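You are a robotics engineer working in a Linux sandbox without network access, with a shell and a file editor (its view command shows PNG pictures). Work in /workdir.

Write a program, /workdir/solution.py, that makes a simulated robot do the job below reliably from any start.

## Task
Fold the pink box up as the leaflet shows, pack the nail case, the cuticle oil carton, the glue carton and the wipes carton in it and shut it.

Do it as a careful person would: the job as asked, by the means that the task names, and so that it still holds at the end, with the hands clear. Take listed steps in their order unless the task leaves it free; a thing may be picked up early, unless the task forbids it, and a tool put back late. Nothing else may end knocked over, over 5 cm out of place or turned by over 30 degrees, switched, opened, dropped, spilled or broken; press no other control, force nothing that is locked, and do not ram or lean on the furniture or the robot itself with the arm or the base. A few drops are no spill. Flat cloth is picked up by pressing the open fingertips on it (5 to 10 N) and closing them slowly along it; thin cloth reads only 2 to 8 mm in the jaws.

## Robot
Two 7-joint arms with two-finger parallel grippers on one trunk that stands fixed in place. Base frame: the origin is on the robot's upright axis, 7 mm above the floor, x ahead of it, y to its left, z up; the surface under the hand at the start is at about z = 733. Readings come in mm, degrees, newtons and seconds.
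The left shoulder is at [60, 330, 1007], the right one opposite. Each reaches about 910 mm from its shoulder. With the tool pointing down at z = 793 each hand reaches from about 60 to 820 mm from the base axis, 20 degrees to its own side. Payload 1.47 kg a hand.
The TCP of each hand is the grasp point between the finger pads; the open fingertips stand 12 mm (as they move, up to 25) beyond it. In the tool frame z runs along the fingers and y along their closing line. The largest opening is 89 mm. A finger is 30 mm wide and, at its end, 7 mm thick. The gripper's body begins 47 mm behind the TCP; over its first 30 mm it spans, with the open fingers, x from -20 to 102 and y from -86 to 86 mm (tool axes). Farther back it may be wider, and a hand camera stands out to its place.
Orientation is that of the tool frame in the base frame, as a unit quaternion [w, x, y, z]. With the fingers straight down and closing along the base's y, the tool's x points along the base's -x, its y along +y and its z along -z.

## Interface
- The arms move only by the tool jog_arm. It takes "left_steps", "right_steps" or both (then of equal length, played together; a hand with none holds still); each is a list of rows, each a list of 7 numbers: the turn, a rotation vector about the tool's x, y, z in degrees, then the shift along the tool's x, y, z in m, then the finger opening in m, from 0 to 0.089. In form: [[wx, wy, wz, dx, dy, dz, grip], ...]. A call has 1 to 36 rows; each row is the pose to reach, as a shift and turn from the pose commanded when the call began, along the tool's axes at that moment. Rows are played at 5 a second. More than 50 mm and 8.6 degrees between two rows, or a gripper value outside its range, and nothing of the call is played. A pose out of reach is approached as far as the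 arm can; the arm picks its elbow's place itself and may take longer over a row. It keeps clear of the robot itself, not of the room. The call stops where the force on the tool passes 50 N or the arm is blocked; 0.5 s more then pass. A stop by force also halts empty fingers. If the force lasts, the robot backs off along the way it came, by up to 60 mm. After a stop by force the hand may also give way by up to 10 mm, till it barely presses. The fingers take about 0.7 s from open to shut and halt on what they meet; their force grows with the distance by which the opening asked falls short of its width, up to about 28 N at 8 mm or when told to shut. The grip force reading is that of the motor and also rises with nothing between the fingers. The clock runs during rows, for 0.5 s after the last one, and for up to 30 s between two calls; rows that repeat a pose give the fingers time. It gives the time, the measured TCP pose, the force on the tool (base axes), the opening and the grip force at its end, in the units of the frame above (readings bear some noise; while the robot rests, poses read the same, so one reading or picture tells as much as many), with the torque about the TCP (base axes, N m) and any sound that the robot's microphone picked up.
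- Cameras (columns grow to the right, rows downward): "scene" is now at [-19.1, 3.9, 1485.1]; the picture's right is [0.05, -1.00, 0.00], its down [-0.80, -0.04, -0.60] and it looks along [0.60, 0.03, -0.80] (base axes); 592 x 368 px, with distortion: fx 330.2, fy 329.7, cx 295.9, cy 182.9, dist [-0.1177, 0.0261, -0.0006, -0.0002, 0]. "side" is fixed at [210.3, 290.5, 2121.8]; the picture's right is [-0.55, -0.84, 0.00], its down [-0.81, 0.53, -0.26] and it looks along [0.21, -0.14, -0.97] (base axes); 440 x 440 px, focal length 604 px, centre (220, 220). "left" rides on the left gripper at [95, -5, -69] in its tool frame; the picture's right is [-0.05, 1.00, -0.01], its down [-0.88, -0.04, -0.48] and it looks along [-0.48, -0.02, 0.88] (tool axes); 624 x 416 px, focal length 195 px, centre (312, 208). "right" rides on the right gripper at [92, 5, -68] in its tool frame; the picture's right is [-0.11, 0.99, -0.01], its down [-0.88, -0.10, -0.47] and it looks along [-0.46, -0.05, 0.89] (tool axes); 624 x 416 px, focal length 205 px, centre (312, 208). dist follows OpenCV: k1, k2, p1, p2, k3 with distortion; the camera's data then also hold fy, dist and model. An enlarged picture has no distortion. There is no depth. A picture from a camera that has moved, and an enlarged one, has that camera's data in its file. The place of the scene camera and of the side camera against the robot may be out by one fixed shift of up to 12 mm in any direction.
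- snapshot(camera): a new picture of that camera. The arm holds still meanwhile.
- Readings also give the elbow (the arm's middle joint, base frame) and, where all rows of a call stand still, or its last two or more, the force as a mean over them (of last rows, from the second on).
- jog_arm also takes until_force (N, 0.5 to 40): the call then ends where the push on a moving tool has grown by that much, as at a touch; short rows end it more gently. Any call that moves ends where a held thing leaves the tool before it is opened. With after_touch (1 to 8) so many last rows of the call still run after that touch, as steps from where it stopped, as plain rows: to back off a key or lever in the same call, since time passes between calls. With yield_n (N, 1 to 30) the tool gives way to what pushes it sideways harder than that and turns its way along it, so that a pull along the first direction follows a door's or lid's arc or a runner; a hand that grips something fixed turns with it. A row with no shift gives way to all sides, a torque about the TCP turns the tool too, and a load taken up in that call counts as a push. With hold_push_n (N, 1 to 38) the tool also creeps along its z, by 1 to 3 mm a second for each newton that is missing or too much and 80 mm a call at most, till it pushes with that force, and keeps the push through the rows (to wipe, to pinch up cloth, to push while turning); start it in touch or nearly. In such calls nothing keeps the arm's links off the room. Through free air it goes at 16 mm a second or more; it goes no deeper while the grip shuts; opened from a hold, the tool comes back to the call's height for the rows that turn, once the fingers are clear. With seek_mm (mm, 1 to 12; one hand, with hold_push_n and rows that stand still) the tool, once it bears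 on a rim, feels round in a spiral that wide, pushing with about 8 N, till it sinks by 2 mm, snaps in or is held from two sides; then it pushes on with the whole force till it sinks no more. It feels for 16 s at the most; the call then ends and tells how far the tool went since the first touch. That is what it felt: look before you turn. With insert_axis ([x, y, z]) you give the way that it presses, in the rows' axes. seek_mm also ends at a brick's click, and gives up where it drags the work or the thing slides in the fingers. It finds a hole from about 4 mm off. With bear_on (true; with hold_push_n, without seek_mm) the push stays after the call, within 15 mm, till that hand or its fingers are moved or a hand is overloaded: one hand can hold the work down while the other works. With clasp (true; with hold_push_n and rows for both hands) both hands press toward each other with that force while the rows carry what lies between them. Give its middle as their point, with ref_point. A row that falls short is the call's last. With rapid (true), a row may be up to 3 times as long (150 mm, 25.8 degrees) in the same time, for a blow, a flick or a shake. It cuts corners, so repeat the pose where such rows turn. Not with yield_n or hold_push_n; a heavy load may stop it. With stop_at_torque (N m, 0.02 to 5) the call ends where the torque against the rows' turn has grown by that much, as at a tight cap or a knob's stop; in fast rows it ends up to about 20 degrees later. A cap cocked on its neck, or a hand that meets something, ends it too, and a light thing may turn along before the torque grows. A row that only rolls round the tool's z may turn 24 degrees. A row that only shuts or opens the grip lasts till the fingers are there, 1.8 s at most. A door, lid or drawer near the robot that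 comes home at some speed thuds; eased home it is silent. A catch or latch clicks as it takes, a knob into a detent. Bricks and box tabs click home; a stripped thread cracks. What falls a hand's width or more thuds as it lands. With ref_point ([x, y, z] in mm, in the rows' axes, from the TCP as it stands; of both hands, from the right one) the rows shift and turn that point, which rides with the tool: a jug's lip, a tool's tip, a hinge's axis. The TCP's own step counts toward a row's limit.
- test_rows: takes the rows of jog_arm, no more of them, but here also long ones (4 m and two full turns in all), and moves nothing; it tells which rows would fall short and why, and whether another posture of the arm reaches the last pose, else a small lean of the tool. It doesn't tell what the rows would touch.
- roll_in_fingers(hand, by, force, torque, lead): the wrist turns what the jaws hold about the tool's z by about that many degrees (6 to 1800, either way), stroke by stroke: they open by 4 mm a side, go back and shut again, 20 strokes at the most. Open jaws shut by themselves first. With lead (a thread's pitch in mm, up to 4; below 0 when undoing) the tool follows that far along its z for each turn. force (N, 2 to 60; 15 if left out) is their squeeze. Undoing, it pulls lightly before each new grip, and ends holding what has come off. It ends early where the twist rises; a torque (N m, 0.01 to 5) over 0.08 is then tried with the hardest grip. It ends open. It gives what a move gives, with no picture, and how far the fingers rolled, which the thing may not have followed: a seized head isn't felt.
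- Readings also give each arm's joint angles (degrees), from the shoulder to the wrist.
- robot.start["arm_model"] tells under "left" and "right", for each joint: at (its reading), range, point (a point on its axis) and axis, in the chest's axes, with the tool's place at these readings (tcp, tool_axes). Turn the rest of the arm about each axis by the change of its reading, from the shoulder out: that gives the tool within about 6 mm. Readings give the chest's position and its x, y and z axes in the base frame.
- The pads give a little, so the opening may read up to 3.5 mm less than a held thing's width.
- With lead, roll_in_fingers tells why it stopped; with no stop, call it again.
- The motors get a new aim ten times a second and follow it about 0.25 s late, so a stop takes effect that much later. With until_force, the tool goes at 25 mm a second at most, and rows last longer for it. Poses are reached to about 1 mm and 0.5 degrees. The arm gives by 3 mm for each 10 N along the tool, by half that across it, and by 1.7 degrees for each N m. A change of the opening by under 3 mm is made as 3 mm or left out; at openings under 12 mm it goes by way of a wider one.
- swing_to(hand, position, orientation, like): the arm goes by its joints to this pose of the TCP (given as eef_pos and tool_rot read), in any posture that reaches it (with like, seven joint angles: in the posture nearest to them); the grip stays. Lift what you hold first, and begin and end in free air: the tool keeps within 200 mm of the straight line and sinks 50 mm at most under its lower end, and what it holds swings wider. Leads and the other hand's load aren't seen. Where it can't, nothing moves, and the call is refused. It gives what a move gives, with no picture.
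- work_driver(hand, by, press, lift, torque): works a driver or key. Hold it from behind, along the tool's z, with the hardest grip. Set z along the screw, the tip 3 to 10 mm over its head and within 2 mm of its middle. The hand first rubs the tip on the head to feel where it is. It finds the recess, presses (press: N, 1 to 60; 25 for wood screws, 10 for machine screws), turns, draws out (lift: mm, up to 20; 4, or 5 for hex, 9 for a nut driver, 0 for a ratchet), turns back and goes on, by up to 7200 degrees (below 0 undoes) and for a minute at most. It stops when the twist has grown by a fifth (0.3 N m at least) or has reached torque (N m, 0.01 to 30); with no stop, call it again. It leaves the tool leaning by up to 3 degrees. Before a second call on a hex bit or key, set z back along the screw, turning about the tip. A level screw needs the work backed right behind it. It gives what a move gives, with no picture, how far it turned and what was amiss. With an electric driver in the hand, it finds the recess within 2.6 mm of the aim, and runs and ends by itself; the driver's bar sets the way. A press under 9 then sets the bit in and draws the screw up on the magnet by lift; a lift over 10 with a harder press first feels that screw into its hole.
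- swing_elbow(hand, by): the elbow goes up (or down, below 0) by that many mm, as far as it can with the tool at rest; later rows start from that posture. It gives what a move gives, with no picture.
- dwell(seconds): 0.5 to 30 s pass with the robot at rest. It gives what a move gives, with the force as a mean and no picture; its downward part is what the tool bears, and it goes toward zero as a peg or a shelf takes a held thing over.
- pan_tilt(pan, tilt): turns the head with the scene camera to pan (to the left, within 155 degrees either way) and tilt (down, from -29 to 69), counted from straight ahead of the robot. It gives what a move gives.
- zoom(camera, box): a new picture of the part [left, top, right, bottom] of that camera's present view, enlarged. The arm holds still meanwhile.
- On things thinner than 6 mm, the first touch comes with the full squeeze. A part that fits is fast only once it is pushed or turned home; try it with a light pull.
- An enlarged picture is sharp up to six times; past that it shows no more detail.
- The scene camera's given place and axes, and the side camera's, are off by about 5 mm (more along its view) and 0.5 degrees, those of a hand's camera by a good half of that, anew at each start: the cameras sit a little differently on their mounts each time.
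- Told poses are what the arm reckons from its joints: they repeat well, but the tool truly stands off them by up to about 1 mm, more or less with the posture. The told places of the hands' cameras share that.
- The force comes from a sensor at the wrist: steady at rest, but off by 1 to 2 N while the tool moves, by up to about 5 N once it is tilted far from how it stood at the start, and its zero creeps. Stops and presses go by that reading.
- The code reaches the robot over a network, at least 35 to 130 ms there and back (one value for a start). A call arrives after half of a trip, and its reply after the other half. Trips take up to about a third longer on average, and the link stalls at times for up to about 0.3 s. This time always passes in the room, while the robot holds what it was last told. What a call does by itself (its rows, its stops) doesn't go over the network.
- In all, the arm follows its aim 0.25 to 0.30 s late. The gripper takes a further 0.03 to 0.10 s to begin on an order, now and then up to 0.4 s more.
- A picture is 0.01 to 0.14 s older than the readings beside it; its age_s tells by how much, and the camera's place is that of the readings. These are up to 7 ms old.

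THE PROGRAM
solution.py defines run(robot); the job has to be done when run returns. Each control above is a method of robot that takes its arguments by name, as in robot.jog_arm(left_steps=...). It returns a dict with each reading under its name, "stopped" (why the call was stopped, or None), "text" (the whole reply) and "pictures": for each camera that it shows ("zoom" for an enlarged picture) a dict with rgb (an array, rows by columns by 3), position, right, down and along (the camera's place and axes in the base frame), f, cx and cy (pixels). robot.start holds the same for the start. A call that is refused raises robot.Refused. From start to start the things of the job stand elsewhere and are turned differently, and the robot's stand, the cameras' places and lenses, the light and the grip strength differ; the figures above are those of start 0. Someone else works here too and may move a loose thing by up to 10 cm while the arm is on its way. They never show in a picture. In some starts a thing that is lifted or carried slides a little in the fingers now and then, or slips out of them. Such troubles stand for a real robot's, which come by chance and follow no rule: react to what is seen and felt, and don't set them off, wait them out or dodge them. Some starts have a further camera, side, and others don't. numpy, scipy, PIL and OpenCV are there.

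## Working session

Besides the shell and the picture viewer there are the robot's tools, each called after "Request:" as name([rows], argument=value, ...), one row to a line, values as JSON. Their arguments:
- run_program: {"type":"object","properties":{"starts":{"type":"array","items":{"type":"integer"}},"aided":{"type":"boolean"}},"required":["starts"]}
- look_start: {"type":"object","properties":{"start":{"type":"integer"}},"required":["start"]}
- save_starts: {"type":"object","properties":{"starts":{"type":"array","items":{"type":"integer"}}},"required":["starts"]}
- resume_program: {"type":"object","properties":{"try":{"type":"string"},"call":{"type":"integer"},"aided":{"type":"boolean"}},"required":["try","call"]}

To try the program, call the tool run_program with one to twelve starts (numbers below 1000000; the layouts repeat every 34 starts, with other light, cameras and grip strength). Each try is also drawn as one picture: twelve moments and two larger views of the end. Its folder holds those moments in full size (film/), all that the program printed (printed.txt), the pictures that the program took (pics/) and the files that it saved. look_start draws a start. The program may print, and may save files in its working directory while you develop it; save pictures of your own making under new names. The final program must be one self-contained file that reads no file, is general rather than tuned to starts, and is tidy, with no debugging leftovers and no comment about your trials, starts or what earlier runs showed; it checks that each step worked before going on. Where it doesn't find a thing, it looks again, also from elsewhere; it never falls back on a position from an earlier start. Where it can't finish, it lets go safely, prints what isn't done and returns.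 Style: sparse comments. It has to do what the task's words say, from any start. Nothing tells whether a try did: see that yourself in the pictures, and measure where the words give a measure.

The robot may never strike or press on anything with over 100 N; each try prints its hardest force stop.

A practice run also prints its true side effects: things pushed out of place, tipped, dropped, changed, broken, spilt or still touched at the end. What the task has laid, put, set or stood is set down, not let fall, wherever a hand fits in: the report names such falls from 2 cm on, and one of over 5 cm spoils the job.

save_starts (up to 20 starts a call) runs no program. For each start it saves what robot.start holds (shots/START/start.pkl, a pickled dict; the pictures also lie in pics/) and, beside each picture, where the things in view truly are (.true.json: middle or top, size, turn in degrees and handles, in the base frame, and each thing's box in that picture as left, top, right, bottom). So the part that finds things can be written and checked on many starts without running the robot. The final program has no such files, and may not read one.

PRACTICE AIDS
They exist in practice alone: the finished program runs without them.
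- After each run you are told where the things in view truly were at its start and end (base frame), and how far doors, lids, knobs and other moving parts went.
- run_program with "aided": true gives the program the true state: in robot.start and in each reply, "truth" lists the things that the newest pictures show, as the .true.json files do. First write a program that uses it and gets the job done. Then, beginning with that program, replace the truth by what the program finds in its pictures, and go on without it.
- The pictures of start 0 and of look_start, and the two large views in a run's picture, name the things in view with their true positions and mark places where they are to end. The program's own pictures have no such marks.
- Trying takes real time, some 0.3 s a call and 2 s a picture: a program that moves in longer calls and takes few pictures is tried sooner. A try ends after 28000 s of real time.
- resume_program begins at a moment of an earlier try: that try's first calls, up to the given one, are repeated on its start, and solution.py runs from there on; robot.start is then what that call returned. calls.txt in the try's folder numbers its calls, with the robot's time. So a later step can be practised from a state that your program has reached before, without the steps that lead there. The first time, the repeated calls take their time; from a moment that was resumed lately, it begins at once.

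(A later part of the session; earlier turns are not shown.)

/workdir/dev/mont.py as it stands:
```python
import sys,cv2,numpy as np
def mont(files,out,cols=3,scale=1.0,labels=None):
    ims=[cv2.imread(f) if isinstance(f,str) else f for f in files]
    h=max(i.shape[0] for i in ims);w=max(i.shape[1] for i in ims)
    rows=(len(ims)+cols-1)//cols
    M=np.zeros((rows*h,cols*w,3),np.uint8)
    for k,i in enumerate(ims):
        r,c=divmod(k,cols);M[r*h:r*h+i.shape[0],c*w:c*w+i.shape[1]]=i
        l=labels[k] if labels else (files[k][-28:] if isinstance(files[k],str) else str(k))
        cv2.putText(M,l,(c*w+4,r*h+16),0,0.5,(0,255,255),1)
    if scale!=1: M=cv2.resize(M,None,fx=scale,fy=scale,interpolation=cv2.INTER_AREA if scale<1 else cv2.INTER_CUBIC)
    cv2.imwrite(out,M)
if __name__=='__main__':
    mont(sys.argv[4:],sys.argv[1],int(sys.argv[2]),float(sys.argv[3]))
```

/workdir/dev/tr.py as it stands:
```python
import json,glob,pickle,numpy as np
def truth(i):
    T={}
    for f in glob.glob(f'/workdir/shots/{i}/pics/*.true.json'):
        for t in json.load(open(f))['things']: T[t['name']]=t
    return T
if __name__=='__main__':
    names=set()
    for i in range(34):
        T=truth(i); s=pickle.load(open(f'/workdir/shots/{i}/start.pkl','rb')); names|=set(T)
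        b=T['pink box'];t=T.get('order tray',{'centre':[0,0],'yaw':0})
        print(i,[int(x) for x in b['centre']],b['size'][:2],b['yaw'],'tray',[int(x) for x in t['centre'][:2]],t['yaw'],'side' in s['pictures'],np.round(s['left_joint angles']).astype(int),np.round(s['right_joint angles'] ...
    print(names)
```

```bash
cd /workdir; python3 dev/mont.py v/a.png 4 0.8 $(for i in $(seq 12 33); do echo shots/$i/pics/000_scene.png; done)
cat > solution.py <<'E'
import numpy as np, cv2
def save(r,cam,name):
    cv2.imwrite(name+'.png',r['pictures'][cam]['rgb'][...,::-1])
def run(robot):
    print([a for a in dir(robot) if not a.startswith('_')])
    r=robot.swing_to(hand='left',position=[350,560,1100],orientation=[0,0,1,0])
    print(r['text'])
    r=robot.pan_tilt(pan=3,tilt=42)
    r=robot.snapshot(camera='scene')
    print(r['text'], r.keys())
    for t in r.get('truth',[]): print(t)
    r=robot.zoom(camera='scene',box=[215,75,375,195])
    print(r['pictures']['zoom']['rgb'].shape,{k:v for k,v in r['pictures']['zoom'].items() if k!='rgb'})
    r=robot.zoom(camera='scene',box=[220,85,300,155])
    r=robot.zoom(camera='scene',box=[285,85,365,155])
    r=robot.zoom(camera='scene',box=[230,125,340,195])
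    r=robot.zoom(camera='side',box=[50,140,300,390])
    r=robot.zoom(camera='side',box=[20,0,220,170])
    r=robot.jog_arm(right_steps=[[0,0,0,0,0,-0.01,0]]*5)
    print(r['text'],r.keys(),r['pictures'].keys())
    r=robot.test_rows(right_steps=[[0,0,0,-0.9,0,-0.01,0]])
    print(r)
E
```

```text
(no output)
```

View /workdir/v/a.png

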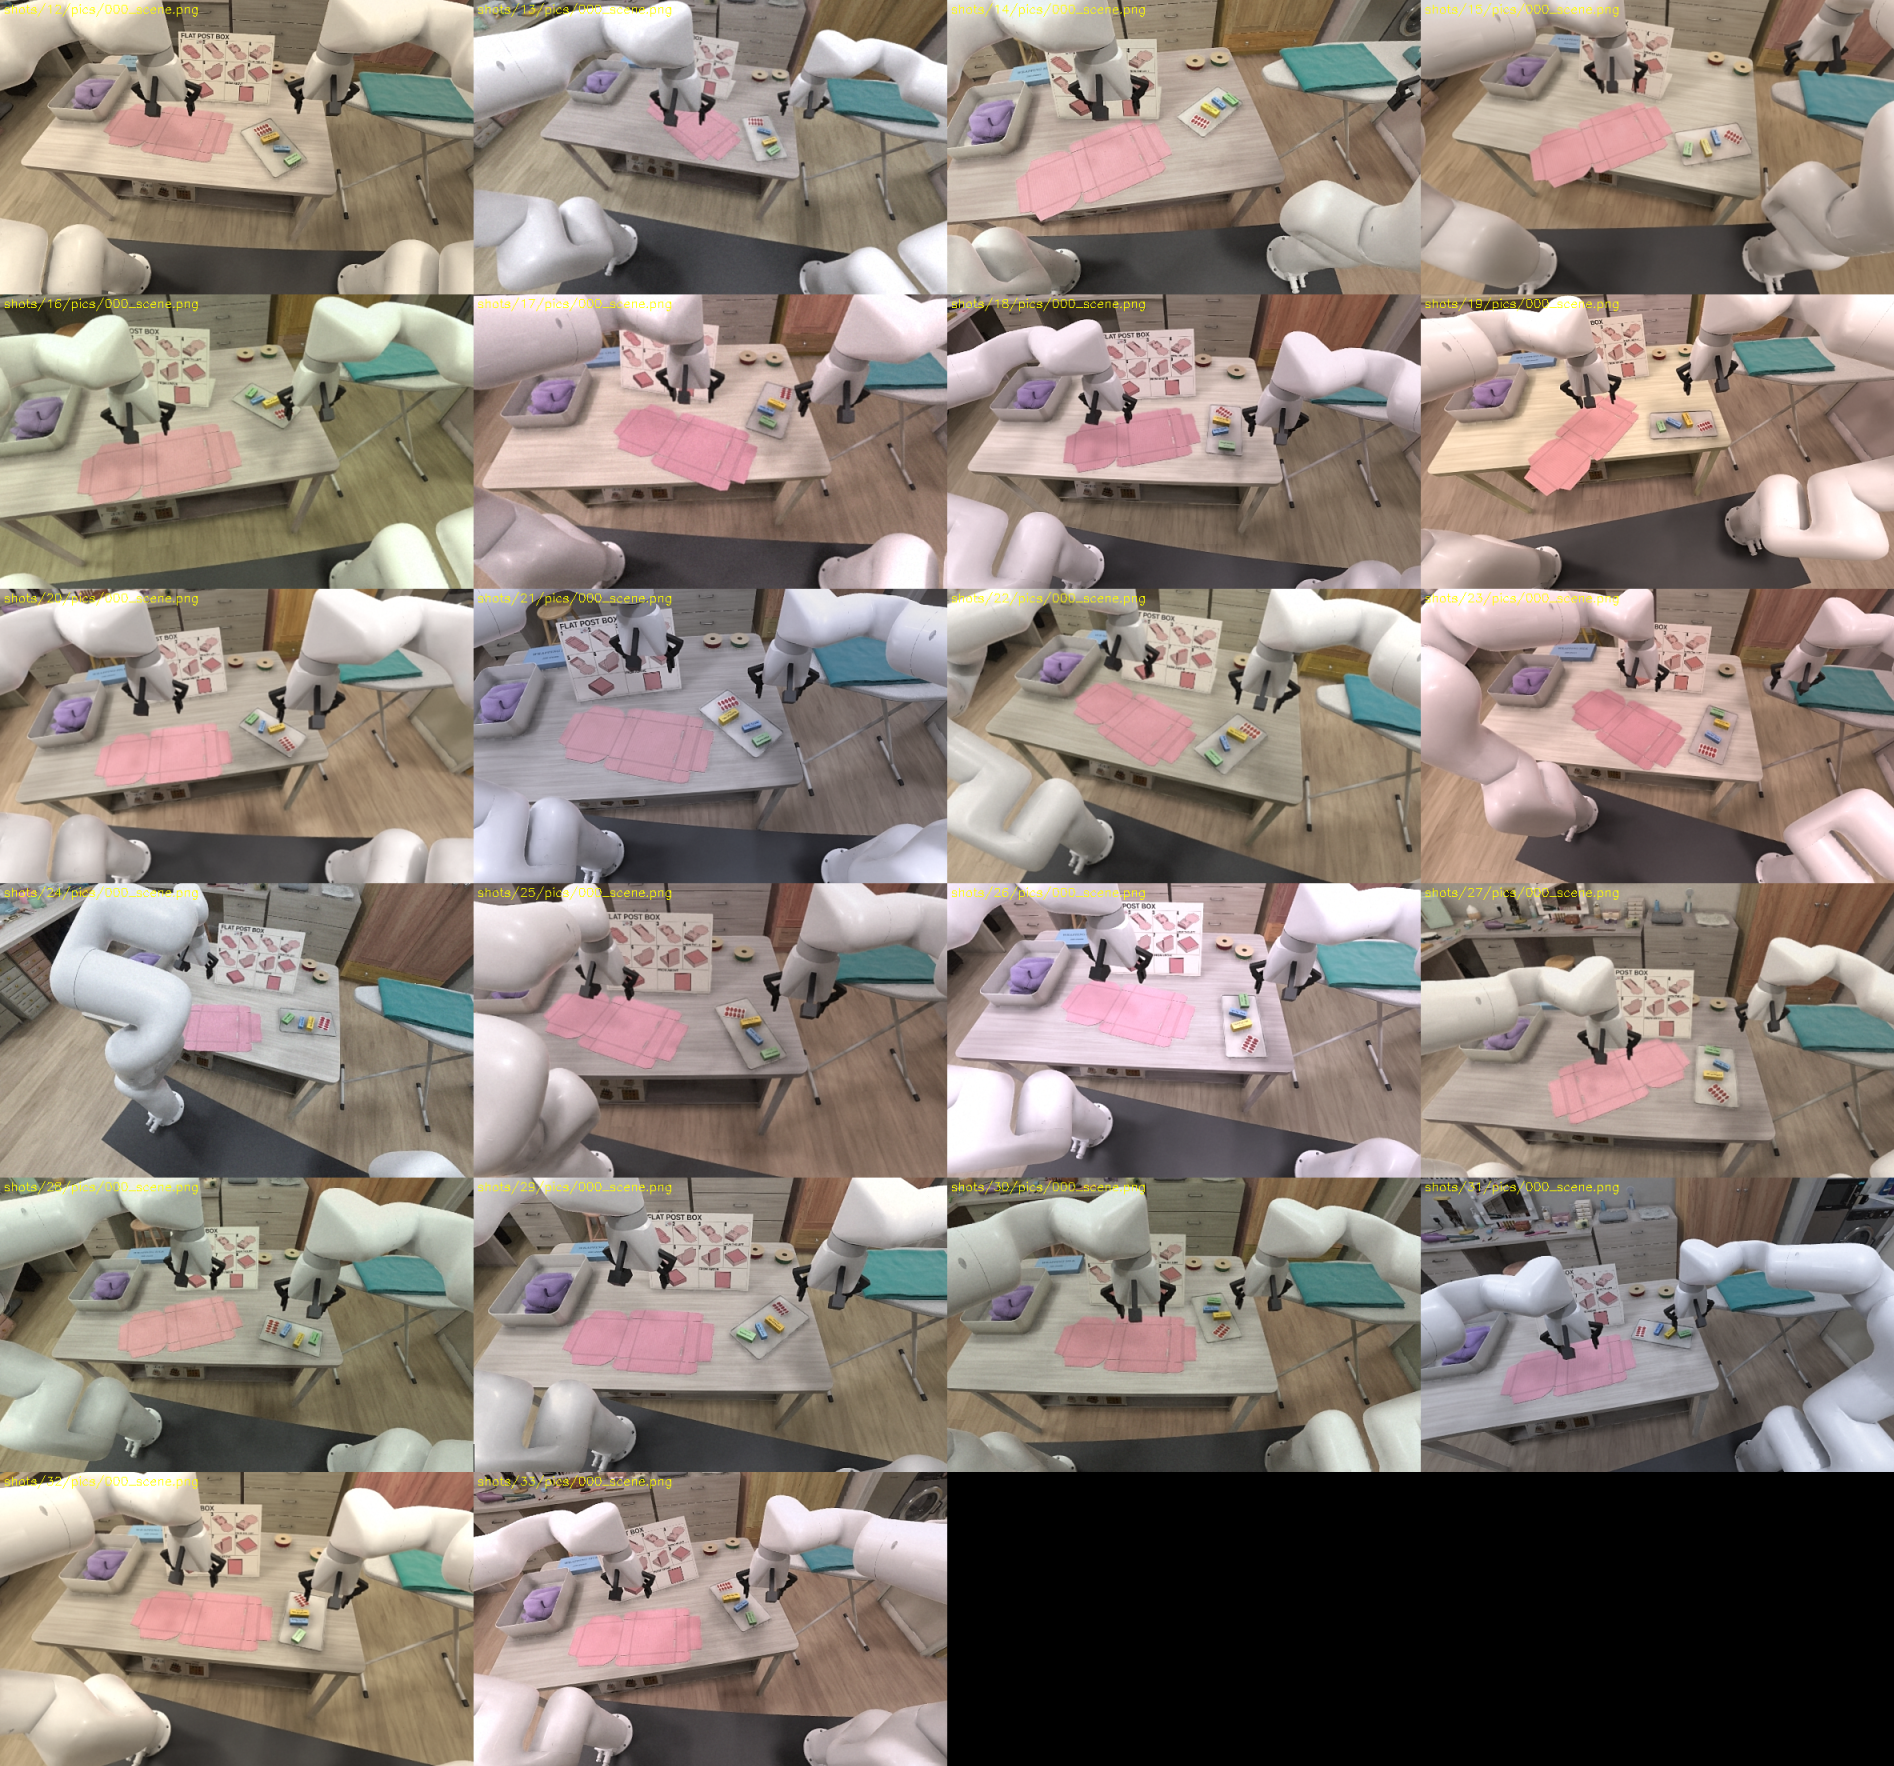

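Request:
run_program(starts=[0], aided=true)

```text
start 0: the program ran to its end; ended at 10 s after 11 calls; force stops 0; side effects: none; picture: runs/003_start0/film.png
truly, at the start (base frame, mm): pink box middle [547.0, 198.0, 734.0], turned 23.0 degrees; nail case middle [621.0, -285.0, 745.0], turned 5.0 degrees; pink box inside top [546.0, 199.0, 736.0], turned 23.0 degrees; cuticle oil carton middle [614.0, -214.0, 748.0], turned -174.0 degrees; glue carton middle [634.0, -155.0, 747.0], turned -172.0 degrees; wipes carton middle [600.0, -100.0, 747.0], turned -77.0 degrees; pink box left side middle [445.0, 154.0, 734.0], turned to 0.0 degrees (shut 90.0, open 0.0); pink box left back ear middle [400.0, 260.0, 734.0], turned to 0.0 degrees (shut 90.0, open 0.0); pink box left front ear middle [492.0, 46.0, 734.0], turned to -0.0 degrees (shut 90.0, open 0.0); pink box back wall middle [501.0, 304.0, 734.0], turned to -0.0 degrees (shut 90.0, open 0.0); pink box front wall middle [593.0, 91.0, 734.0], turned to -0.0 degrees (shut 90.0, open 0.0); pink box wall top middle [603.0, 66.0, 734.0], turned to -0.0 degrees (shut 90.0, open 0.0); pink box left lid wing middle [364.0, 369.0, 734.0], turned to 0.0 degrees (shut 90.0, open 0.0); pink box inner wall middle [614.0, 42.0, 734.0], turned to 0.0 degrees (shut 90.0, open 0.0); order tray middle [623.0, -189.0, 738.0], turned 94.0 degrees; pink box right side middle [649.0, 242.0, 734.0], turned to -0.0 degrees (shut 90.0, open 0.0)
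truly, at the end (base frame, mm): pink box middle [547.0, 198.0, 734.0], turned 23.0 degrees; nail case middle [621.0, -285.0, 745.0], turned 5.0 degrees; pink box inside top [546.0, 199.0, 736.0], turned 23.0 degrees; cuticle oil carton middle [614.0, -214.0, 748.0], turned -174.0 degrees; glue carton middle [634.0, -155.0, 747.0], turned -172.0 degrees; wipes carton middle [600.0, -100.0, 747.0], turned -77.0 degrees; pink box lid flap middle [416.0, 503.0, 734.0], turned to 0.0 degrees (shut 90.0, open 0.0); order tray middle [623.0, -189.0, 738.0], turned 94.0 degrees; pink box lid middle [458.0, 406.0, 734.0], turned to -0.0 degrees (shut 90.0, open 0.0); pink box left lid wing middle [364.0, 369.0, 734.0], turned to 0.0 degrees (shut 90.0, open 0.0); pink box left front ear middle [492.0, 46.0, 734.0], turned to -0.0 degrees (shut 90.0, open 0.0); pink box right lid wing middle [549.0, 448.0, 734.0], turned to 0.0 degrees (shut 90.0, open 0.0); pink box inner wall middle [614.0, 42.0, 734.0], turned to 0.0 degrees (shut 90.0, open 0.0)
truly, parts that move: pink box left side turns from 90 (shut) to 0 (open) degrees: 0 at the start, 0 to 0 on the way, 0 at the end; pink box left back ear turns from 90 (shut) to 0 (open) degrees: 0 at the start, 0 to 0 on the way, 0 at the end; pink box left front ear turns from 90 (shut) to 0 (open) degrees: -0 at the start, -0 to -0 on the way, -0 at the end; pink box back wall turns from 90 (shut) to 0 (open) degrees: -0 at the start, -0 to -0 on the way, -0 at the end; pink box front wall turns from 90 (shut) to 0 (open) degrees: -0 at the start, -0 to -0 on the way, -0 at the end; pink box wall top turns from 90 (shut) to 0 (open) degrees: -0 at the start, -0 to -0 on the way, -0 at the end; pink box left lid wing turns from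 90 (shut) to 0 (open) degrees: 0 at the start, 0 to 0 on the way, 0 at the end; pink box inner wall turns from 90 (shut) to 0 (open) degrees: 0 at the start, 0 to 0 on the way, 0 at the end
 stretched; short by 645.0 mm and 0.0 degrees; no clear posture reaches the last pose from here)', 'right hand would fall short': 'row 1 (row 1: the arm is stretched; short by 645.0 mm and 0.0 degrees; no clear posture reaches the last pose from here)', 'truth': [{'name': 'pink box', 'centre': [547.0, 198.0, 734.0], 'size': [173.0, 183.0, 3.0], 'yaw': 23.0, 'tilt': 0, 'foot_top_z': [733.0, 736.0]}, {'name': 'nail case', 'centre': [621.0, -285.0, 745.0], 'size': [48.0, 70.0, 17.0], 'yaw': 5.0, 'tilt': 0, 'foot_top_z': [737.0, 754.0]}, {'name': 'pink box inside', 'top': [546.0, 199.0, 736.0], 'size': [146.0, 146.0], 'yaw': 23.0}, {'name': 'cuticle oil carton', 'centre': [614.0, -214.0, 748.0], 'size': [67.0, 24.0, 23.0], 'yaw': -174.0, 'tilt': 0, 'foot_top_z': [737.0, 760.0]}, {'name': 'glue carton', 'centre': [634.0, -155.0, 747.0], 'size': [67.0, 22.0, 19.0], 'yaw': -172.0, 'tilt': 0, 'foot_top_z': [737.0, 756.0]}, {'name': 'wipes carton', 'centre': [600.0, -100.0, 747.0], 'size': [65.0, 34.0, 19.0], 'yaw': -77.0, 'tilt': 0, 'foot_top_z': [737.0, 757.0]}, {'name': 'pink box lid flap', 'centre': [416.0, 503.0, 734.0], 'handles': [[411.0, 514.0, 734.0]], 'moves': 'turns', 'axis': [0.92, 0.39, 0.0], 'pivot': [424.0, 485.0, 734.0], 'now': 0.0, 'shut_open': [90.0, 0.0]}, {'name': 'order tray', 'centre': [623.0, -189.0, 738.0], 'size': [278.0, 148.0, 9.0], 'yaw': 94.0, 'tilt': 0, 'foot_top_z': [733.0, 742.0]}, {'name': 'pink box lid', 'centre': [458.0, 406.0, 734.0], 'moves': 'turns', 'axis': [0.92, 0.39, 0.0], 'pivot': [492.0, 326.0, 734.0], 'now': -0.0, 'shut_open': [90.0, 0.0]}, {'name':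 'pink box left lid wing', 'centre': [364.0, 369.0, 734.0], 'handles': [[347.0, 374.0, 734.0]], 'moves': 'turns', 'axis': [-0.39, 0.92, 0.0], 'pivot': [382.0, 373.0, 734.0], 'now': 0.0, 'shut_open': [90.0, 0.0]}, {'name': 'pink box left front ear', 'centre': [492.0, 46.0, 734.0], 'handles': [[510.0, 29.0, 734.0]], 'moves': 'turns', 'axis': [-0.92, -0.39, 0.0], 'pivot': [480.0, 73.0, 734.0], 'now': -0.0, 'shut_open': [90.0, 0.0]}, {'name': 'pink box right lid wing', 'centre': [549.0, 448.0, 734.0], 'handles': [[557.0, 464.0, 734.0]], 'moves': 'turns', 'axis': [0.39, -0.92, 0.0], 'pivot': [533.0, 438.0, 734.0], 'now': 0.0, 'shut_open': [90.0, 0.0]}, {'name': 'pink box inner wall', 'centre': [614.0, 42.0, 734.0], 'handles': [[620.0, 27.0, 734.0]], 'moves': 'turns', 'axis': [-0.92, -0.39, 0.0], 'pivot': [605.0, 63.0, 734.0], 'now': 0.0, 'shut_open': [90.0, 0.0]}], 'pictures': {}}
```

```bash
cd /workdir; ls -R runs/003_start0; cat runs/003_start0/calls.txt; cut -c1-400 runs/003_start0/printed.txt | grep -v "^{'name"
```

```text
runs/003_start0:
calls.txt
film
film.png
pics
printed.txt
solution.py

runs/003_start0/film:
00_0s.png
01_0s.png
02_6s.png
03_6s.png
04_6s.png
05_6s.png
06_7s.png
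07_7s.png
08_7s.png
09_7s.png
10_10s.png
11_10s.png

runs/003_start0/pics:
000_left.json
000_left.png
000_right.json
000_right.png
000_scene.json
000_scene.png
000_side.json
000_side.png
004_scene.json
004_scene.png
005_zoom.json
005_zoom.png
006_zoom.json
006_zoom.png
007_zoom.json
007_zoom.png
008_zoom.json
008_zoom.png
009_zoom.json
009_zoom.png
010_zoom.json
010_zoom.png
1 5.6 s swing_to
2 6.9 s pan_tilt
3 7.0 s snapshot
4 7.1 s zoom
5 7.3 s zoom
6 7.4 s zoom
7 7.5 s zoom
8 7.7 s zoom
9 7.8 s zoom
10 9.4 s jog_arm
11 9.5 s test_rows
['Refused', 'start']
time_s: 5.6
left_eef_pos: [349.8, 560.3, 1100.0]
left_tool_rot: [0.002, -0.001, 1.0, 0.002]
left_wrist_force: [0.1, 0.4, 0.2]
left_ft_torque: [-0.02, 0.03, 0.01]
left_opening: 88.8
left_gripper_force: 0.0
left_joint angles: [-132.3, -58.8, 50.9, 111.6, 44.5, 107.9, 97.4]
left_elbow: [247.1, 184.9, 1187.0]
right_eef_pos: [427.5, -176.8, 1065.5]
right_tool_rot: [0.0, 0.0, 1.0, 0.0]
right_wrist_force: [-0.3, 0.3, -0.1]
right_ft_torque: [-0.04, -0.04, -0.01]
right_opening: 88.8
right_gripper_force: 0.0
right_joint angles: [65.7, -20.2, -36.0, 116.7, -11.9, 80.1, -146.6]
right_elbow: [63.1, -398.1, 1297.1]
chest position: [-0.1, 0.0, 1007.2]
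chest axes: [[1.0, 0.0, 0.0], [0.0, 1.0, -0.0001], [0.0, 0.0001, 1.0]]
head pan, tilt: [2.7, 53.4]
taken dict_keys(['stopped', 'text', 'taken', 'truth', 'pictures'])
(373, 592, 3) {'position': array([  -6.9,    5. , 1503.1]), 'right': array([ 0.0522, -0.9986,  0.    ]), 'down': array([-0.6671, -0.0349, -0.7442]), 'along': array([ 0.7432,  0.0389, -0.668 ]), 'f': 1007.8, 'cx': 298.7, 'cy': 335.9, 'age_s': 0.016}
time_s: 9.4
left_eef_pos: [349.9, 560.1, 1100.2]
left_tool_rot: [0.002, 0.0, 1.0, 0.002]
left_wrist_force: [-0.1, -0.1, 0.3]
left_mean force: [0.03, -0.05, 0.2]
left_ft_torque: [0.03, -0.01, 0.01]
left_opening: 88.8
left_gripper_force: 0.1
left_joint angles: [-132.2, -58.7, 50.9, 111.5, 44.5, 107.9, 97.3]
left_elbow: [247.1, 184.9, 1187.0]
right_eef_pos: [427.3, -177.1, 1075.8]
right_tool_rot: [0.0, 0.0, 1.0, 0.0]
right_wrist_force: [0.0, 0.0, -0.1]
right_mean force: [-0.04, -0.09, -0.02]
right_ft_torque: [-0.01, 0.0, 0.01]
right_opening: 0.0
right_gripper_force: 22.6
right_joint angles: [65.6, -20.1, -35.7, 115.0, -11.7, 81.7, -146.7]
right_elbow: [63.1, -398.0, 1296.9]
right joints allow a turn about the tool's z of: [330.0, -80.0]
chest position: [-0.1, -0.1, 1007.2]
chest axes: [[1.0, 0.0, 0.0], [0.0, 1.0, 0.0], [0.0, 0.0, 1.0]]
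head pan, tilt: [3.0, 41.9] dict_keys(['stopped', 'text', 'time_s', 'left_eef_pos', 'left_tool_rot', 'left_wrist_force', 'left_mean force', 'left_ft_torque', 'left_opening', 'left_gripper_force', 'left_joint angles', 'left_elbow', 'right_eef_pos', 'right_tool_rot', 'right_wrist_force', 'right_mean force', 'right_ft_torque', 'right_opening', 'right_gripper_force', 'right_joint angles', 'right_elbow
{'stopped': None, 'text': 'right hand would fall short: row 1 (row 1: the arm is stretched; short by 645.0 mm and 0.0 degrees; no clear posture reaches the last pose from here)', 'right hand would fall short': 'row 1 (row 1: the arm is stretched; short by 645.0 mm and 0.0 degrees; no clear posture reaches the last pose from here)', 'truth': [{'name': 'pink box', 'centre': [547.0, 198.0, 734.0], 's
```

```bash
cd /workdir; python3 dev/mont.py v/a.png 3 1 runs/003_start0/pics/00[4-9]*.png runs/003_start0/pics/010*.png runs/003_start0/film/11*
```

```text
(no output)
```

View /workdir/v/a.png

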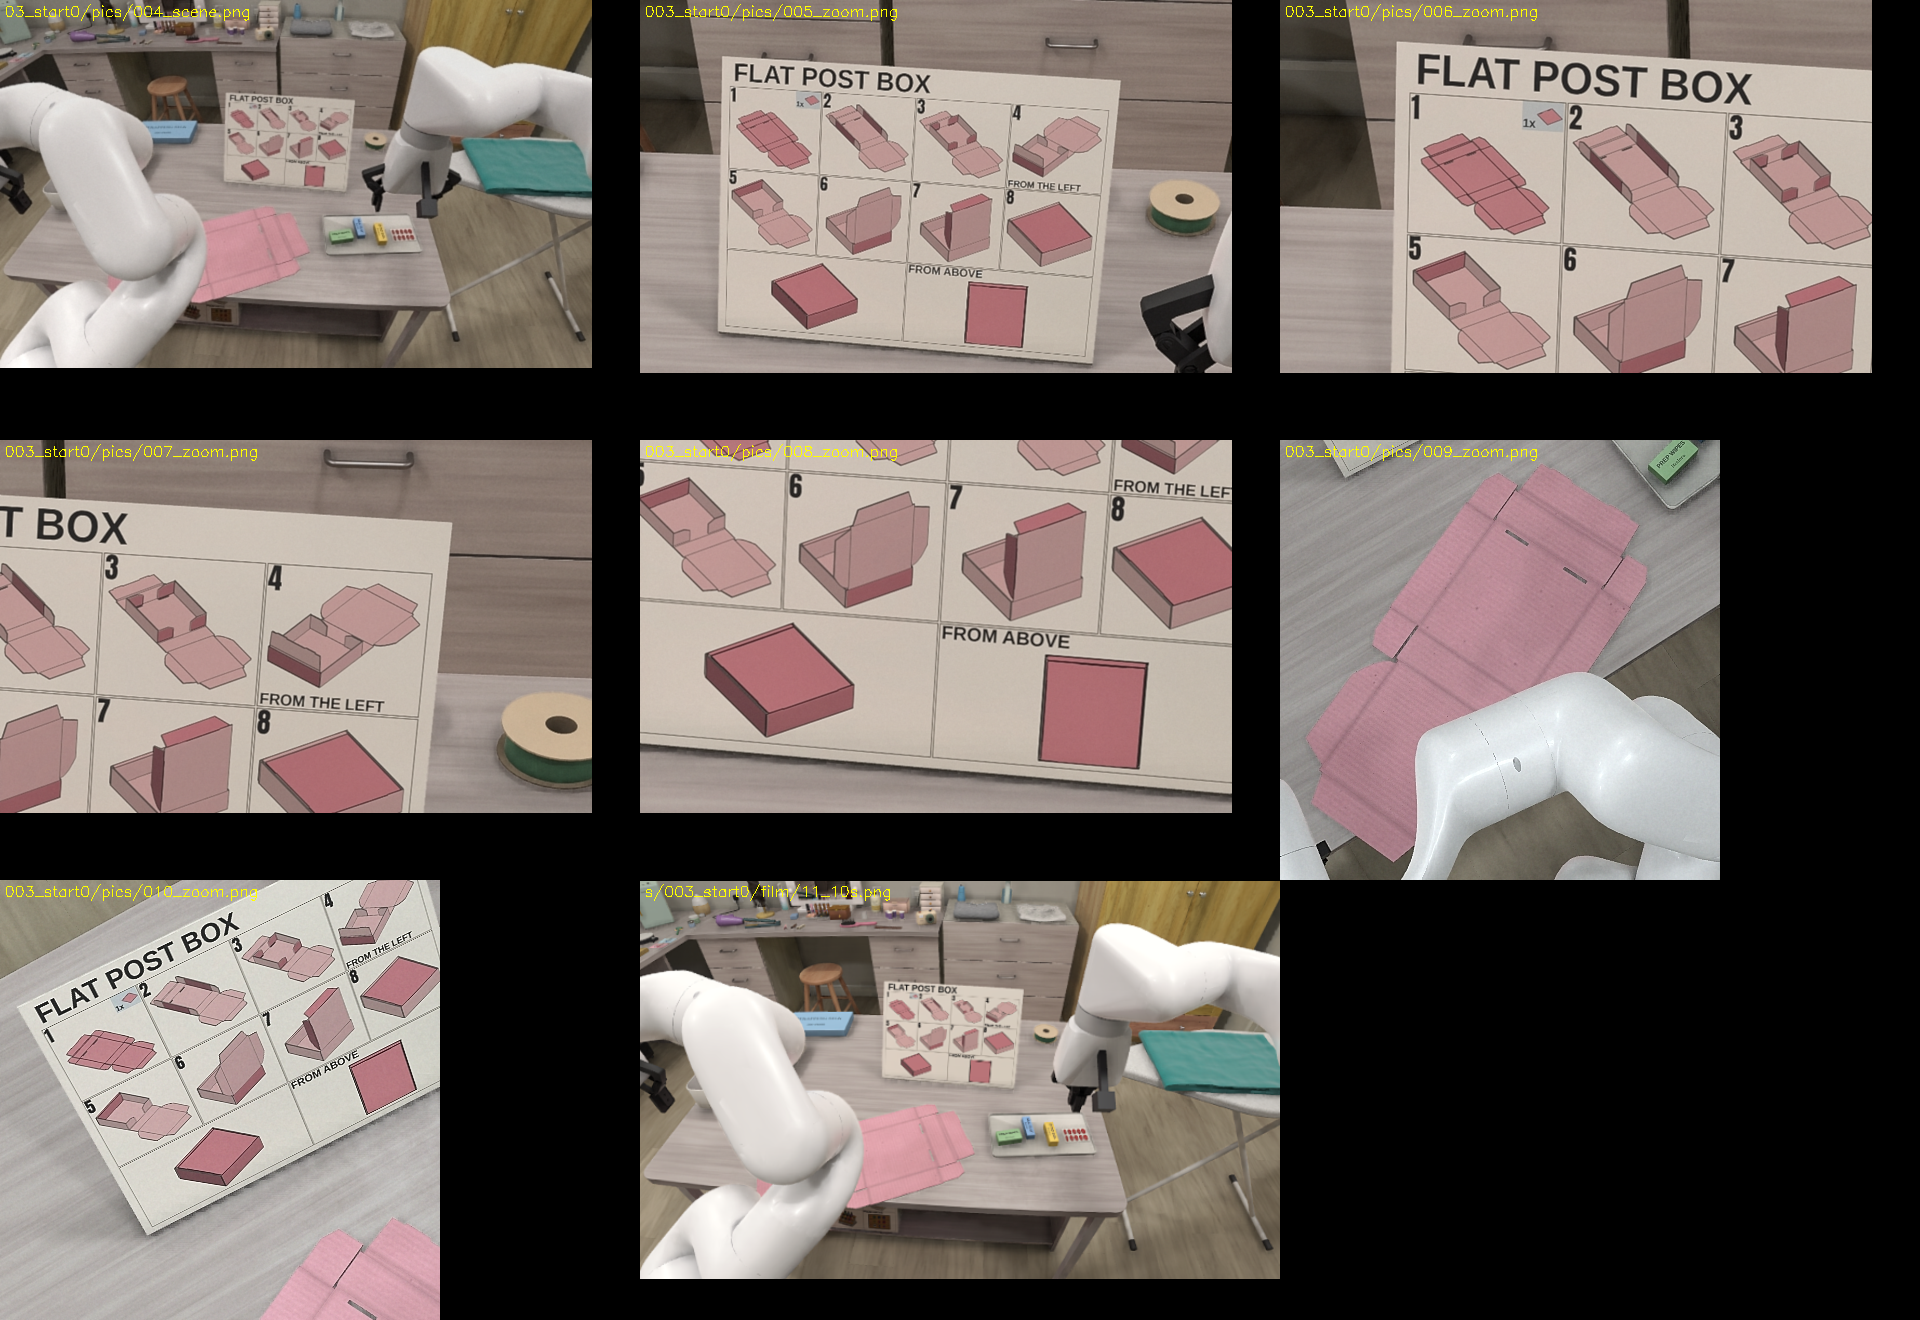

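```bash
cd /workdir
cat > dev/lib.py <<'E'
import numpy as np, cv2, pickle
from scipy.spatial.transform import Rotation as Rot
np.set_printoptions(precision=1,suppress=True,linewidth=200)
_log=open('log.txt','w')
def log(*a): print(*a,file=_log,flush=True)
A=lambda *a: np.array(a,float)
def unit(v): v=np.asarray(v,float); return v/np.linalg.norm(v)
def rot(axis,deg): return Rot.from_rotvec(unit(axis)*np.radians(deg)).as_matrix()
def q2m(q): return Rot.from_quat([q[1],q[2],q[3],q[0]]).as_matrix()
def m2q(m): q=Rot.from_matrix(m).as_quat(); return [float(q[3]),float(q[0]),float(q[1]),float(q[2])]
def frame(z,x):
    z=unit(z); x=unit(np.asarray(x,float)-z*np.dot(x,z)); return np.column_stack([x,np.cross(z,x),z])
X,Y,Z=np.eye(3)
SHORT={'left side':'LS','right side':'RS','left back ear':'LB','right back ear':'RB','left front ear':'LF','right front ear':'RF','front wall':'FW','wall top':'WT','inner wall':'IW','back wall':'BW','lid':'LID','left lid wing':'LW','right lid wing':'RW','lid flap':'FL'}
class Bot:
    def __init__(s,robot):
        s.r=robot; s.last=robot.start; s.cmd={}; s.T={}
        for h in('left','right'):
            s.cmd[h]=[None,None,s.last[h+'_opening']]; s.sync(h)
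        s.eat(robot.start)
    def eat(s,r):
        s.fresh={t['name']:t for t in r.get('truth',[])}; s.T.update(s.fresh)
    def pos(s,h): return A(*s.last[h+'_eef_pos'])
    def R(s,h): return q2m(s.last[h+'_tool_rot'])
    def F(s,h): return A(*s.last.get(h+'_mean force',s.last[h+'_wrist_force']))
    def sync(s,h): s.cmd[h][0]=s.pos(h); s.cmd[h][1]=s.R(h)
    def swing(s,h,p,R,like=None):
        kw={'like':[float(v) for v in like]} if like is not None else {}
        s.last=s.r.swing_to(hand=h,position=[float(v) for v in p],orientation=m2q(R),**kw); s.sync(h); s.eat(s.last)
    def dense(s,h,way,step,astep):
        p,R,g=s.cmd[h]; out=[]
        for w in way:
            w=list(w)+[None]*(3-len(w))
            p1=p if w[0] is None else np.asarray(w[0],float); R1=R if w[1] is None else w[1]; g1=g if w[2] is None else w[2]
            rv=Rot.from_matrix(R.T@R1).as_rotvec()
            n=int(max(1,np.ceil(np.linalg.norm(p1-p)/step-1e-6),np.ceil(np.degrees(np.linalg.norm(rv))/astep-1e-6)))
            for i in range(1,n+1): out.append((p+(p1-p)*i/n,R@Rot.from_rotvec(rv*i/n).as_matrix(),g1))
            p,R,g=p1,R1,g1
        return out
    def go(s,left=None,right=None,step=30,astep=7,**kw):
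        P={h:s.dense(h,w,step,astep) for h,w in(('left',left),('right',right)) if w}
        n=max(len(v) for v in P.values())
        for h in P: P[h]+= [P[h][-1]]*(n-len(P[h]))
        for i in range(0,n,36):
            a={}
            for h in P:
                p0,R0,_=s.cmd[h]
                a[h+'_steps']=[[*map(float,Rot.from_matrix(R0.T@R).as_rotvec(degrees=True)),*map(float,R0.T@(p-p0)/1000),float(np.clip(g,0,89))/1000] for p,R,g in P[h][i:i+36]]
            s.last=s.r.jog_arm(**a,**kw); s.eat(s.last)
            for h in P: s.cmd[h]=list(P[h][i:i+36][-1])
            if s.last['stopped'] or 'hold_push_n' in kw or 'yield_n' in kw:
                for h in P: s.sync(h)
            if s.last['stopped']:
                log('  stopped:',s.last['stopped']); return s.last['stopped']
    def mv(s,h,*way,**kw): return s.go(**{h:list(way)},**kw)
    def state(s,tag='',hands=('left','right')):
        b=s.fresh.get('pink box')
        t=' '.join(f"{v}={s.fresh['pink box '+k]['now']:.0f}" for k,v in SHORT.items() if 'pink box '+k in s.fresh)
        log(tag,*[f"{h[0]} p{s.pos(h)} F{s.F(h)}" for h in hands],'|',(b['centre'],b['yaw'],b['tilt']) if b else '',t)
    def snap(s,cam):
        r=s.r.snapshot(camera=cam); s.eat(r); return r['pictures'][cam]
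    def zoom(s,cam,box):
        r=s.r.zoom(camera=cam,box=[int(v) for v in box]); s.eat(r); return r['pictures']['zoom']
    def zoom_at(s,cam,pic,P,half):
        u=project(pic,P); d=np.dot(np.asarray(P)-pic['position'],pic['along']); w=half*pic['f']/d; H,W=pic['rgb'].shape[:2]; hh=w*H/W
        return s.zoom(cam,[max(0,u[0]-w),max(0,u[1]-hh),min(W,u[0]+w),min(H,u[1]+hh)])
def project(pic,P):
    d=np.asarray(P,float)-pic['position']; z=d@pic['along']; x=d@pic['right']/z; y=d@pic['down']/z
    if 'dist' in pic:
        k1,k2,p1,p2,k3=pic['dist']; r2=x*x+y*y; k=1+k1*r2+k2*r2**2+k3*r2**3
        x,y=x*k+2*p1*x*y+p2*(r2+2*x*x),y*k+p1*(r2+2*y*y)+2*p2*x*y
    return np.stack([pic['f']*x+pic['cx'],pic.get('fy',pic['f'])*y+pic['cy']],-1)
E
cat > dev/mk.sh <<'E'
#!/bin/bash
cd /workdir; cat dev/lib.py "$@" > solution.py; python3 -m py_compile solution.py
E
chmod +x dev/mk.sh
cat > dev/e1.py <<'E'
def run(robot):
    b=Bot(robot); D=frame(-Z,-X); pics=[]
    # blank close-ups with the left camera looking straight down
    c=A(547,198,734); Rb=rot(Z,23)
    Rl=D@rot(Y,28)
    for v in(-100,60,240):
        p=c+Rb@A(0,v,0)+A(0,0,290)-Rl@A(95,-5,-69)
        b.mv('left',(p,Rl))
        pic=b.snap('left'); b.state(f'v{v}')
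        for u in(-75,75):
            pics.append(b.zoom_at('left',pic,c+Rb@A(u,v,0),150))
    pickle.dump(pics,open('blank.pkl','wb')); pics=[]
    b.mv('left',(A(400,450,1000),D))
    robot.pan_tilt(pan=0,tilt=30); pic=b.snap('scene')
    P=pic['position']+pic['along']*520
    for name,R in(('front',frame(pic['down'],pic['along']*-1)),('side',frame(pic['down'],pic['right']*-1))):
        for g in((0,30,60,89) if name=='front' else (0,)):
            b.mv('right',(P+R[:,2]*60,R,g),(),(),(),())
            log(name,g,b.last['right_opening'],b.last['right_joint angles']); b.state()
            z=b.zoom_at('scene',pic,P+R[:,2]*15,130); z['p']=b.pos('right'); z['R']=b.R('right'); z['g']=b.last['right_opening']; pics.append(z)
        z=b.zoom_at('scene',pic,P-R[:,2]*40,260); z['p']=b.pos('right'); z['R']=b.R('right'); z['g']=b.last['right_opening']; pics.append(z)
    pickle.dump(pics,open('grip.pkl','wb'))
E
dev/mk.sh dev/e1.py
```

```text
(no output)
```

Request:
run_program(starts=[0], aided=true)

```text
start 0: the program ran to its end; ended at 25 s after 27 calls; force stops 0; side effects: none; picture: runs/004_start0/film.png
truly, at the start (base frame, mm): pink box middle [547.0, 198.0, 734.0], turned 23.0 degrees; nail case middle [621.0, -285.0, 745.0], turned 5.0 degrees; pink box inside top [546.0, 199.0, 736.0], turned 23.0 degrees; cuticle oil carton middle [614.0, -214.0, 748.0], turned -174.0 degrees; glue carton middle [634.0, -155.0, 747.0], turned -172.0 degrees; wipes carton middle [600.0, -100.0, 747.0], turned -77.0 degrees; pink box left side middle [445.0, 154.0, 734.0], turned to 0.0 degrees (shut 90.0, open 0.0); pink box left back ear middle [400.0, 260.0, 734.0], turned to 0.0 degrees (shut 90.0, open 0.0); pink box left front ear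 middle [492.0, 46.0, 734.0], turned to -0.0 degrees (shut 90.0, open 0.0); pink box back wall middle [501.0, 304.0, 734.0], turned to -0.0 degrees (shut 90.0, open 0.0); pink box front wall middle [593.0, 91.0, 734.0], turned to -0.0 degrees (shut 90.0, open 0.0); pink box wall top middle [603.0, 66.0, 734.0], turned to -0.0 degrees (shut 90.0, open 0.0); pink box left lid wing middle [364.0, 369.0, 734.0], turned to 0.0 degrees (shut 90.0, open 0.0); pink box inner wall middle [614.0, 42.0, 734.0], turned to 0.0 degrees (shut 90.0, open 0.0); order tray middle [623.0, -189.0, 738.0], turned 94.0 degrees; pink box right side middle [649.0, 242.0, 734.0], turned to -0.0 degrees (shut 90.0, open 0.0)
truly, at the end (base frame, mm): pink box middle [547.0, 198.0, 734.0], turned 23.0 degrees; nail case middle [621.0, -285.0, 745.0], turned 5.0 degrees; pink box inside top [546.0, 199.0, 736.0], turned 23.0 degrees; cuticle oil carton middle [614.0, -214.0, 748.0], turned -174.0 degrees; glue carton middle [634.0, -155.0, 747.0], turned -172.0 degrees; wipes carton middle [600.0, -100.0, 747.0], turned -77.0 degrees; pink box lid flap middle [416.0, 503.0, 734.0], turned to 0.0 degrees (shut 90.0, open 0.0); pink box left lid wing middle [364.0, 369.0, 734.0], turned to 0.0 degrees (shut 90.0, open 0.0); pink box lid middle [458.0, 406.0, 734.0], turned to -0.0 degrees (shut 90.0, open 0.0); pink box right lid wing middle [549.0, 448.0, 734.0], turned to 0.0 degrees (shut 90.0, open 0.0); pink box left back ear middle [400.0, 260.0, 734.0], turned to 0.0 degrees (shut 90.0, open 0.0); pink box back wall middle [501.0, 304.0, 734.0], turned to -0.0 degrees (shut 90.0, open 0.0); pink box right back ear middle [603.0, 347.0, 734.0], turned to 0.0 degrees (shut 90.0, open 0.0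); pink box left side middle [445.0, 154.0, 734.0], turned to 0.0 degrees (shut 90.0, open 0.0); pink box right side middle [649.0, 242.0, 734.0], turned to -0.0 degrees (shut 90.0, open 0.0)
truly, parts that move: pink box left side turns from 90 (shut) to 0 (open) degrees: 0 at the start, 0 to 0 on the way, 0 at the end; pink box left back ear turns from 90 (shut) to 0 (open) degrees: 0 at the start, 0 to 0 on the way, 0 at the end; pink box left front ear turns from 90 (shut) to 0 (open) degrees: -0 at the start, -0 to -0 on the way, -0 at the end; pink box back wall turns from 90 (shut) to 0 (open) degrees: -0 at the start, -0 to -0 on the way, -0 at the end; pink box front wall turns from 90 (shut) to 0 (open) degrees: -0 at the start, -0 to -0 on the way, -0 at the end; pink box wall top turns from 90 (shut) to 0 (open) degrees: -0 at the start, -0 to -0 on the way, -0 at the end; pink box left lid wing turns from 90 (shut) to 0 (open) degrees: 0 at the start, 0 to 0 on the way, 0 at the end; pink box inner wall turns from 90 (shut) to 0 (open) degrees: 0 at the start, 0 to 0 on the way, 0 at the end
```

```bash
cd /workdir; ls runs/004_start0 ; cat runs/004_start0/log.txt; python3 dev/mont.py v/a.png 3 1 $(ls runs/004_start0/pics/*zoom.png | tail -7)
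```

```text
blank.pkl
calls.txt
film
film.png
grip.pkl
log.txt
pics
printed.txt
solution.py
v-100 l p[615.1 117.7 931.4] F[ 0.4  1.  -0.6] r p[ 427.5 -177.  1065.4] F[ 0.   0.1 -0.1] | ([547.0, 198.0, 734.0], 23.0, 0) LS=0 RS=-0 RB=0 LF=-0 RF=-0 FW=-0 WT=-0 IW=0 BW=-0
v60 l p[552.  264.6 928. ] F[-0.1  1.9 -0.4] r p[ 427.5 -176.7 1065.3] F[-0.4  0.3 -0.2] | ([547.0, 198.0, 734.0], 23.0, 0) LS=0 RS=-0 LB=0 RB=0 RF=-0 FW=-0 WT=-0 BW=-0 LID=-0 RW=0
v240 l p[482.7 429.2 924.7] F[ 0.2  1.1 -0.4] r p[ 427.4 -177.1 1065.4] F[ 0.   0.  -0.4] | ([547.0, 198.0, 734.0], 23.0, 0) LS=0 RS=-0 LB=0 RB=0 BW=-0 LID=-0 LW=0 RW=0 FL=0
front 0 0.0 [39.3, 39.6, -32.9, 23.0, 40.4, 141.7, -143.8]
 l p[ 373.8  455.5 1000.6] F[ 0.1 -0.1  0.2] r p[ 423.2  -28.4 1187.7] F[ 0.  -0.4  0. ] | ([547.0, 198.0, 734.0], 23.0, 0) LS=0 RS=-0 LB=0 RB=0 BW=-0 LID=-0 LW=0 RW=0 FL=0
front 30 30.0 [39.3, 39.5, -32.8, 23.1, 40.4, 141.7, -143.8]
 l p[ 373.8  455.6 1000.7] F[0.  0.  0.1] r p[ 423.   -28.5 1187.9] F[-0.1  0.1  0.2] | ([547.0, 198.0, 734.0], 23.0, 0) LS=0 RS=-0 LB=0 RB=0 BW=-0 LID=-0 LW=0 RW=0 FL=0
front 60 59.9 [39.3, 39.5, -32.8, 23.1, 40.4, 141.7, -143.8]
 l p[ 373.8  455.6 1000.7] F[ 0.  -0.   0.1] r p[ 423.   -28.5 1187.9] F[-0.1  0.1  0.2] | ([547.0, 198.0, 734.0], 23.0, 0) LS=0 RS=-0 LB=0 RB=0 BW=-0 LID=-0 LW=0 RW=0 FL=0
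front 89 88.8 [39.3, 39.5, -32.8, 23.1, 40.4, 141.7, -143.8]
 l p[ 373.8  455.6 1000.7] F[ 0.  -0.   0.1] r p[ 423.   -28.5 1187.9] F[-0.1  0.   0.2] | ([547.0, 198.0, 734.0], 23.0, 0) LS=0 RS=-0 LB=0 RB=0 BW=-0 LID=-0 LW=0 RW=0 FL=0
side 0 0.0 [40.2, 37.9, -31.3, 26.1, 37.8, 140.4, -54.3]
 l p[ 373.7  455.6 1000.7] F[ 0.  -0.2  0.2] r p[ 422.7  -28.6 1187.5] F[ 0.1 -0.1  0.3] | ([547.0, 198.0, 734.0], 23.0, 0) LS=0 RS=-0 LB=0 RB=0 BW=-0 LID=-0 LW=0 RW=0 FL=0
```

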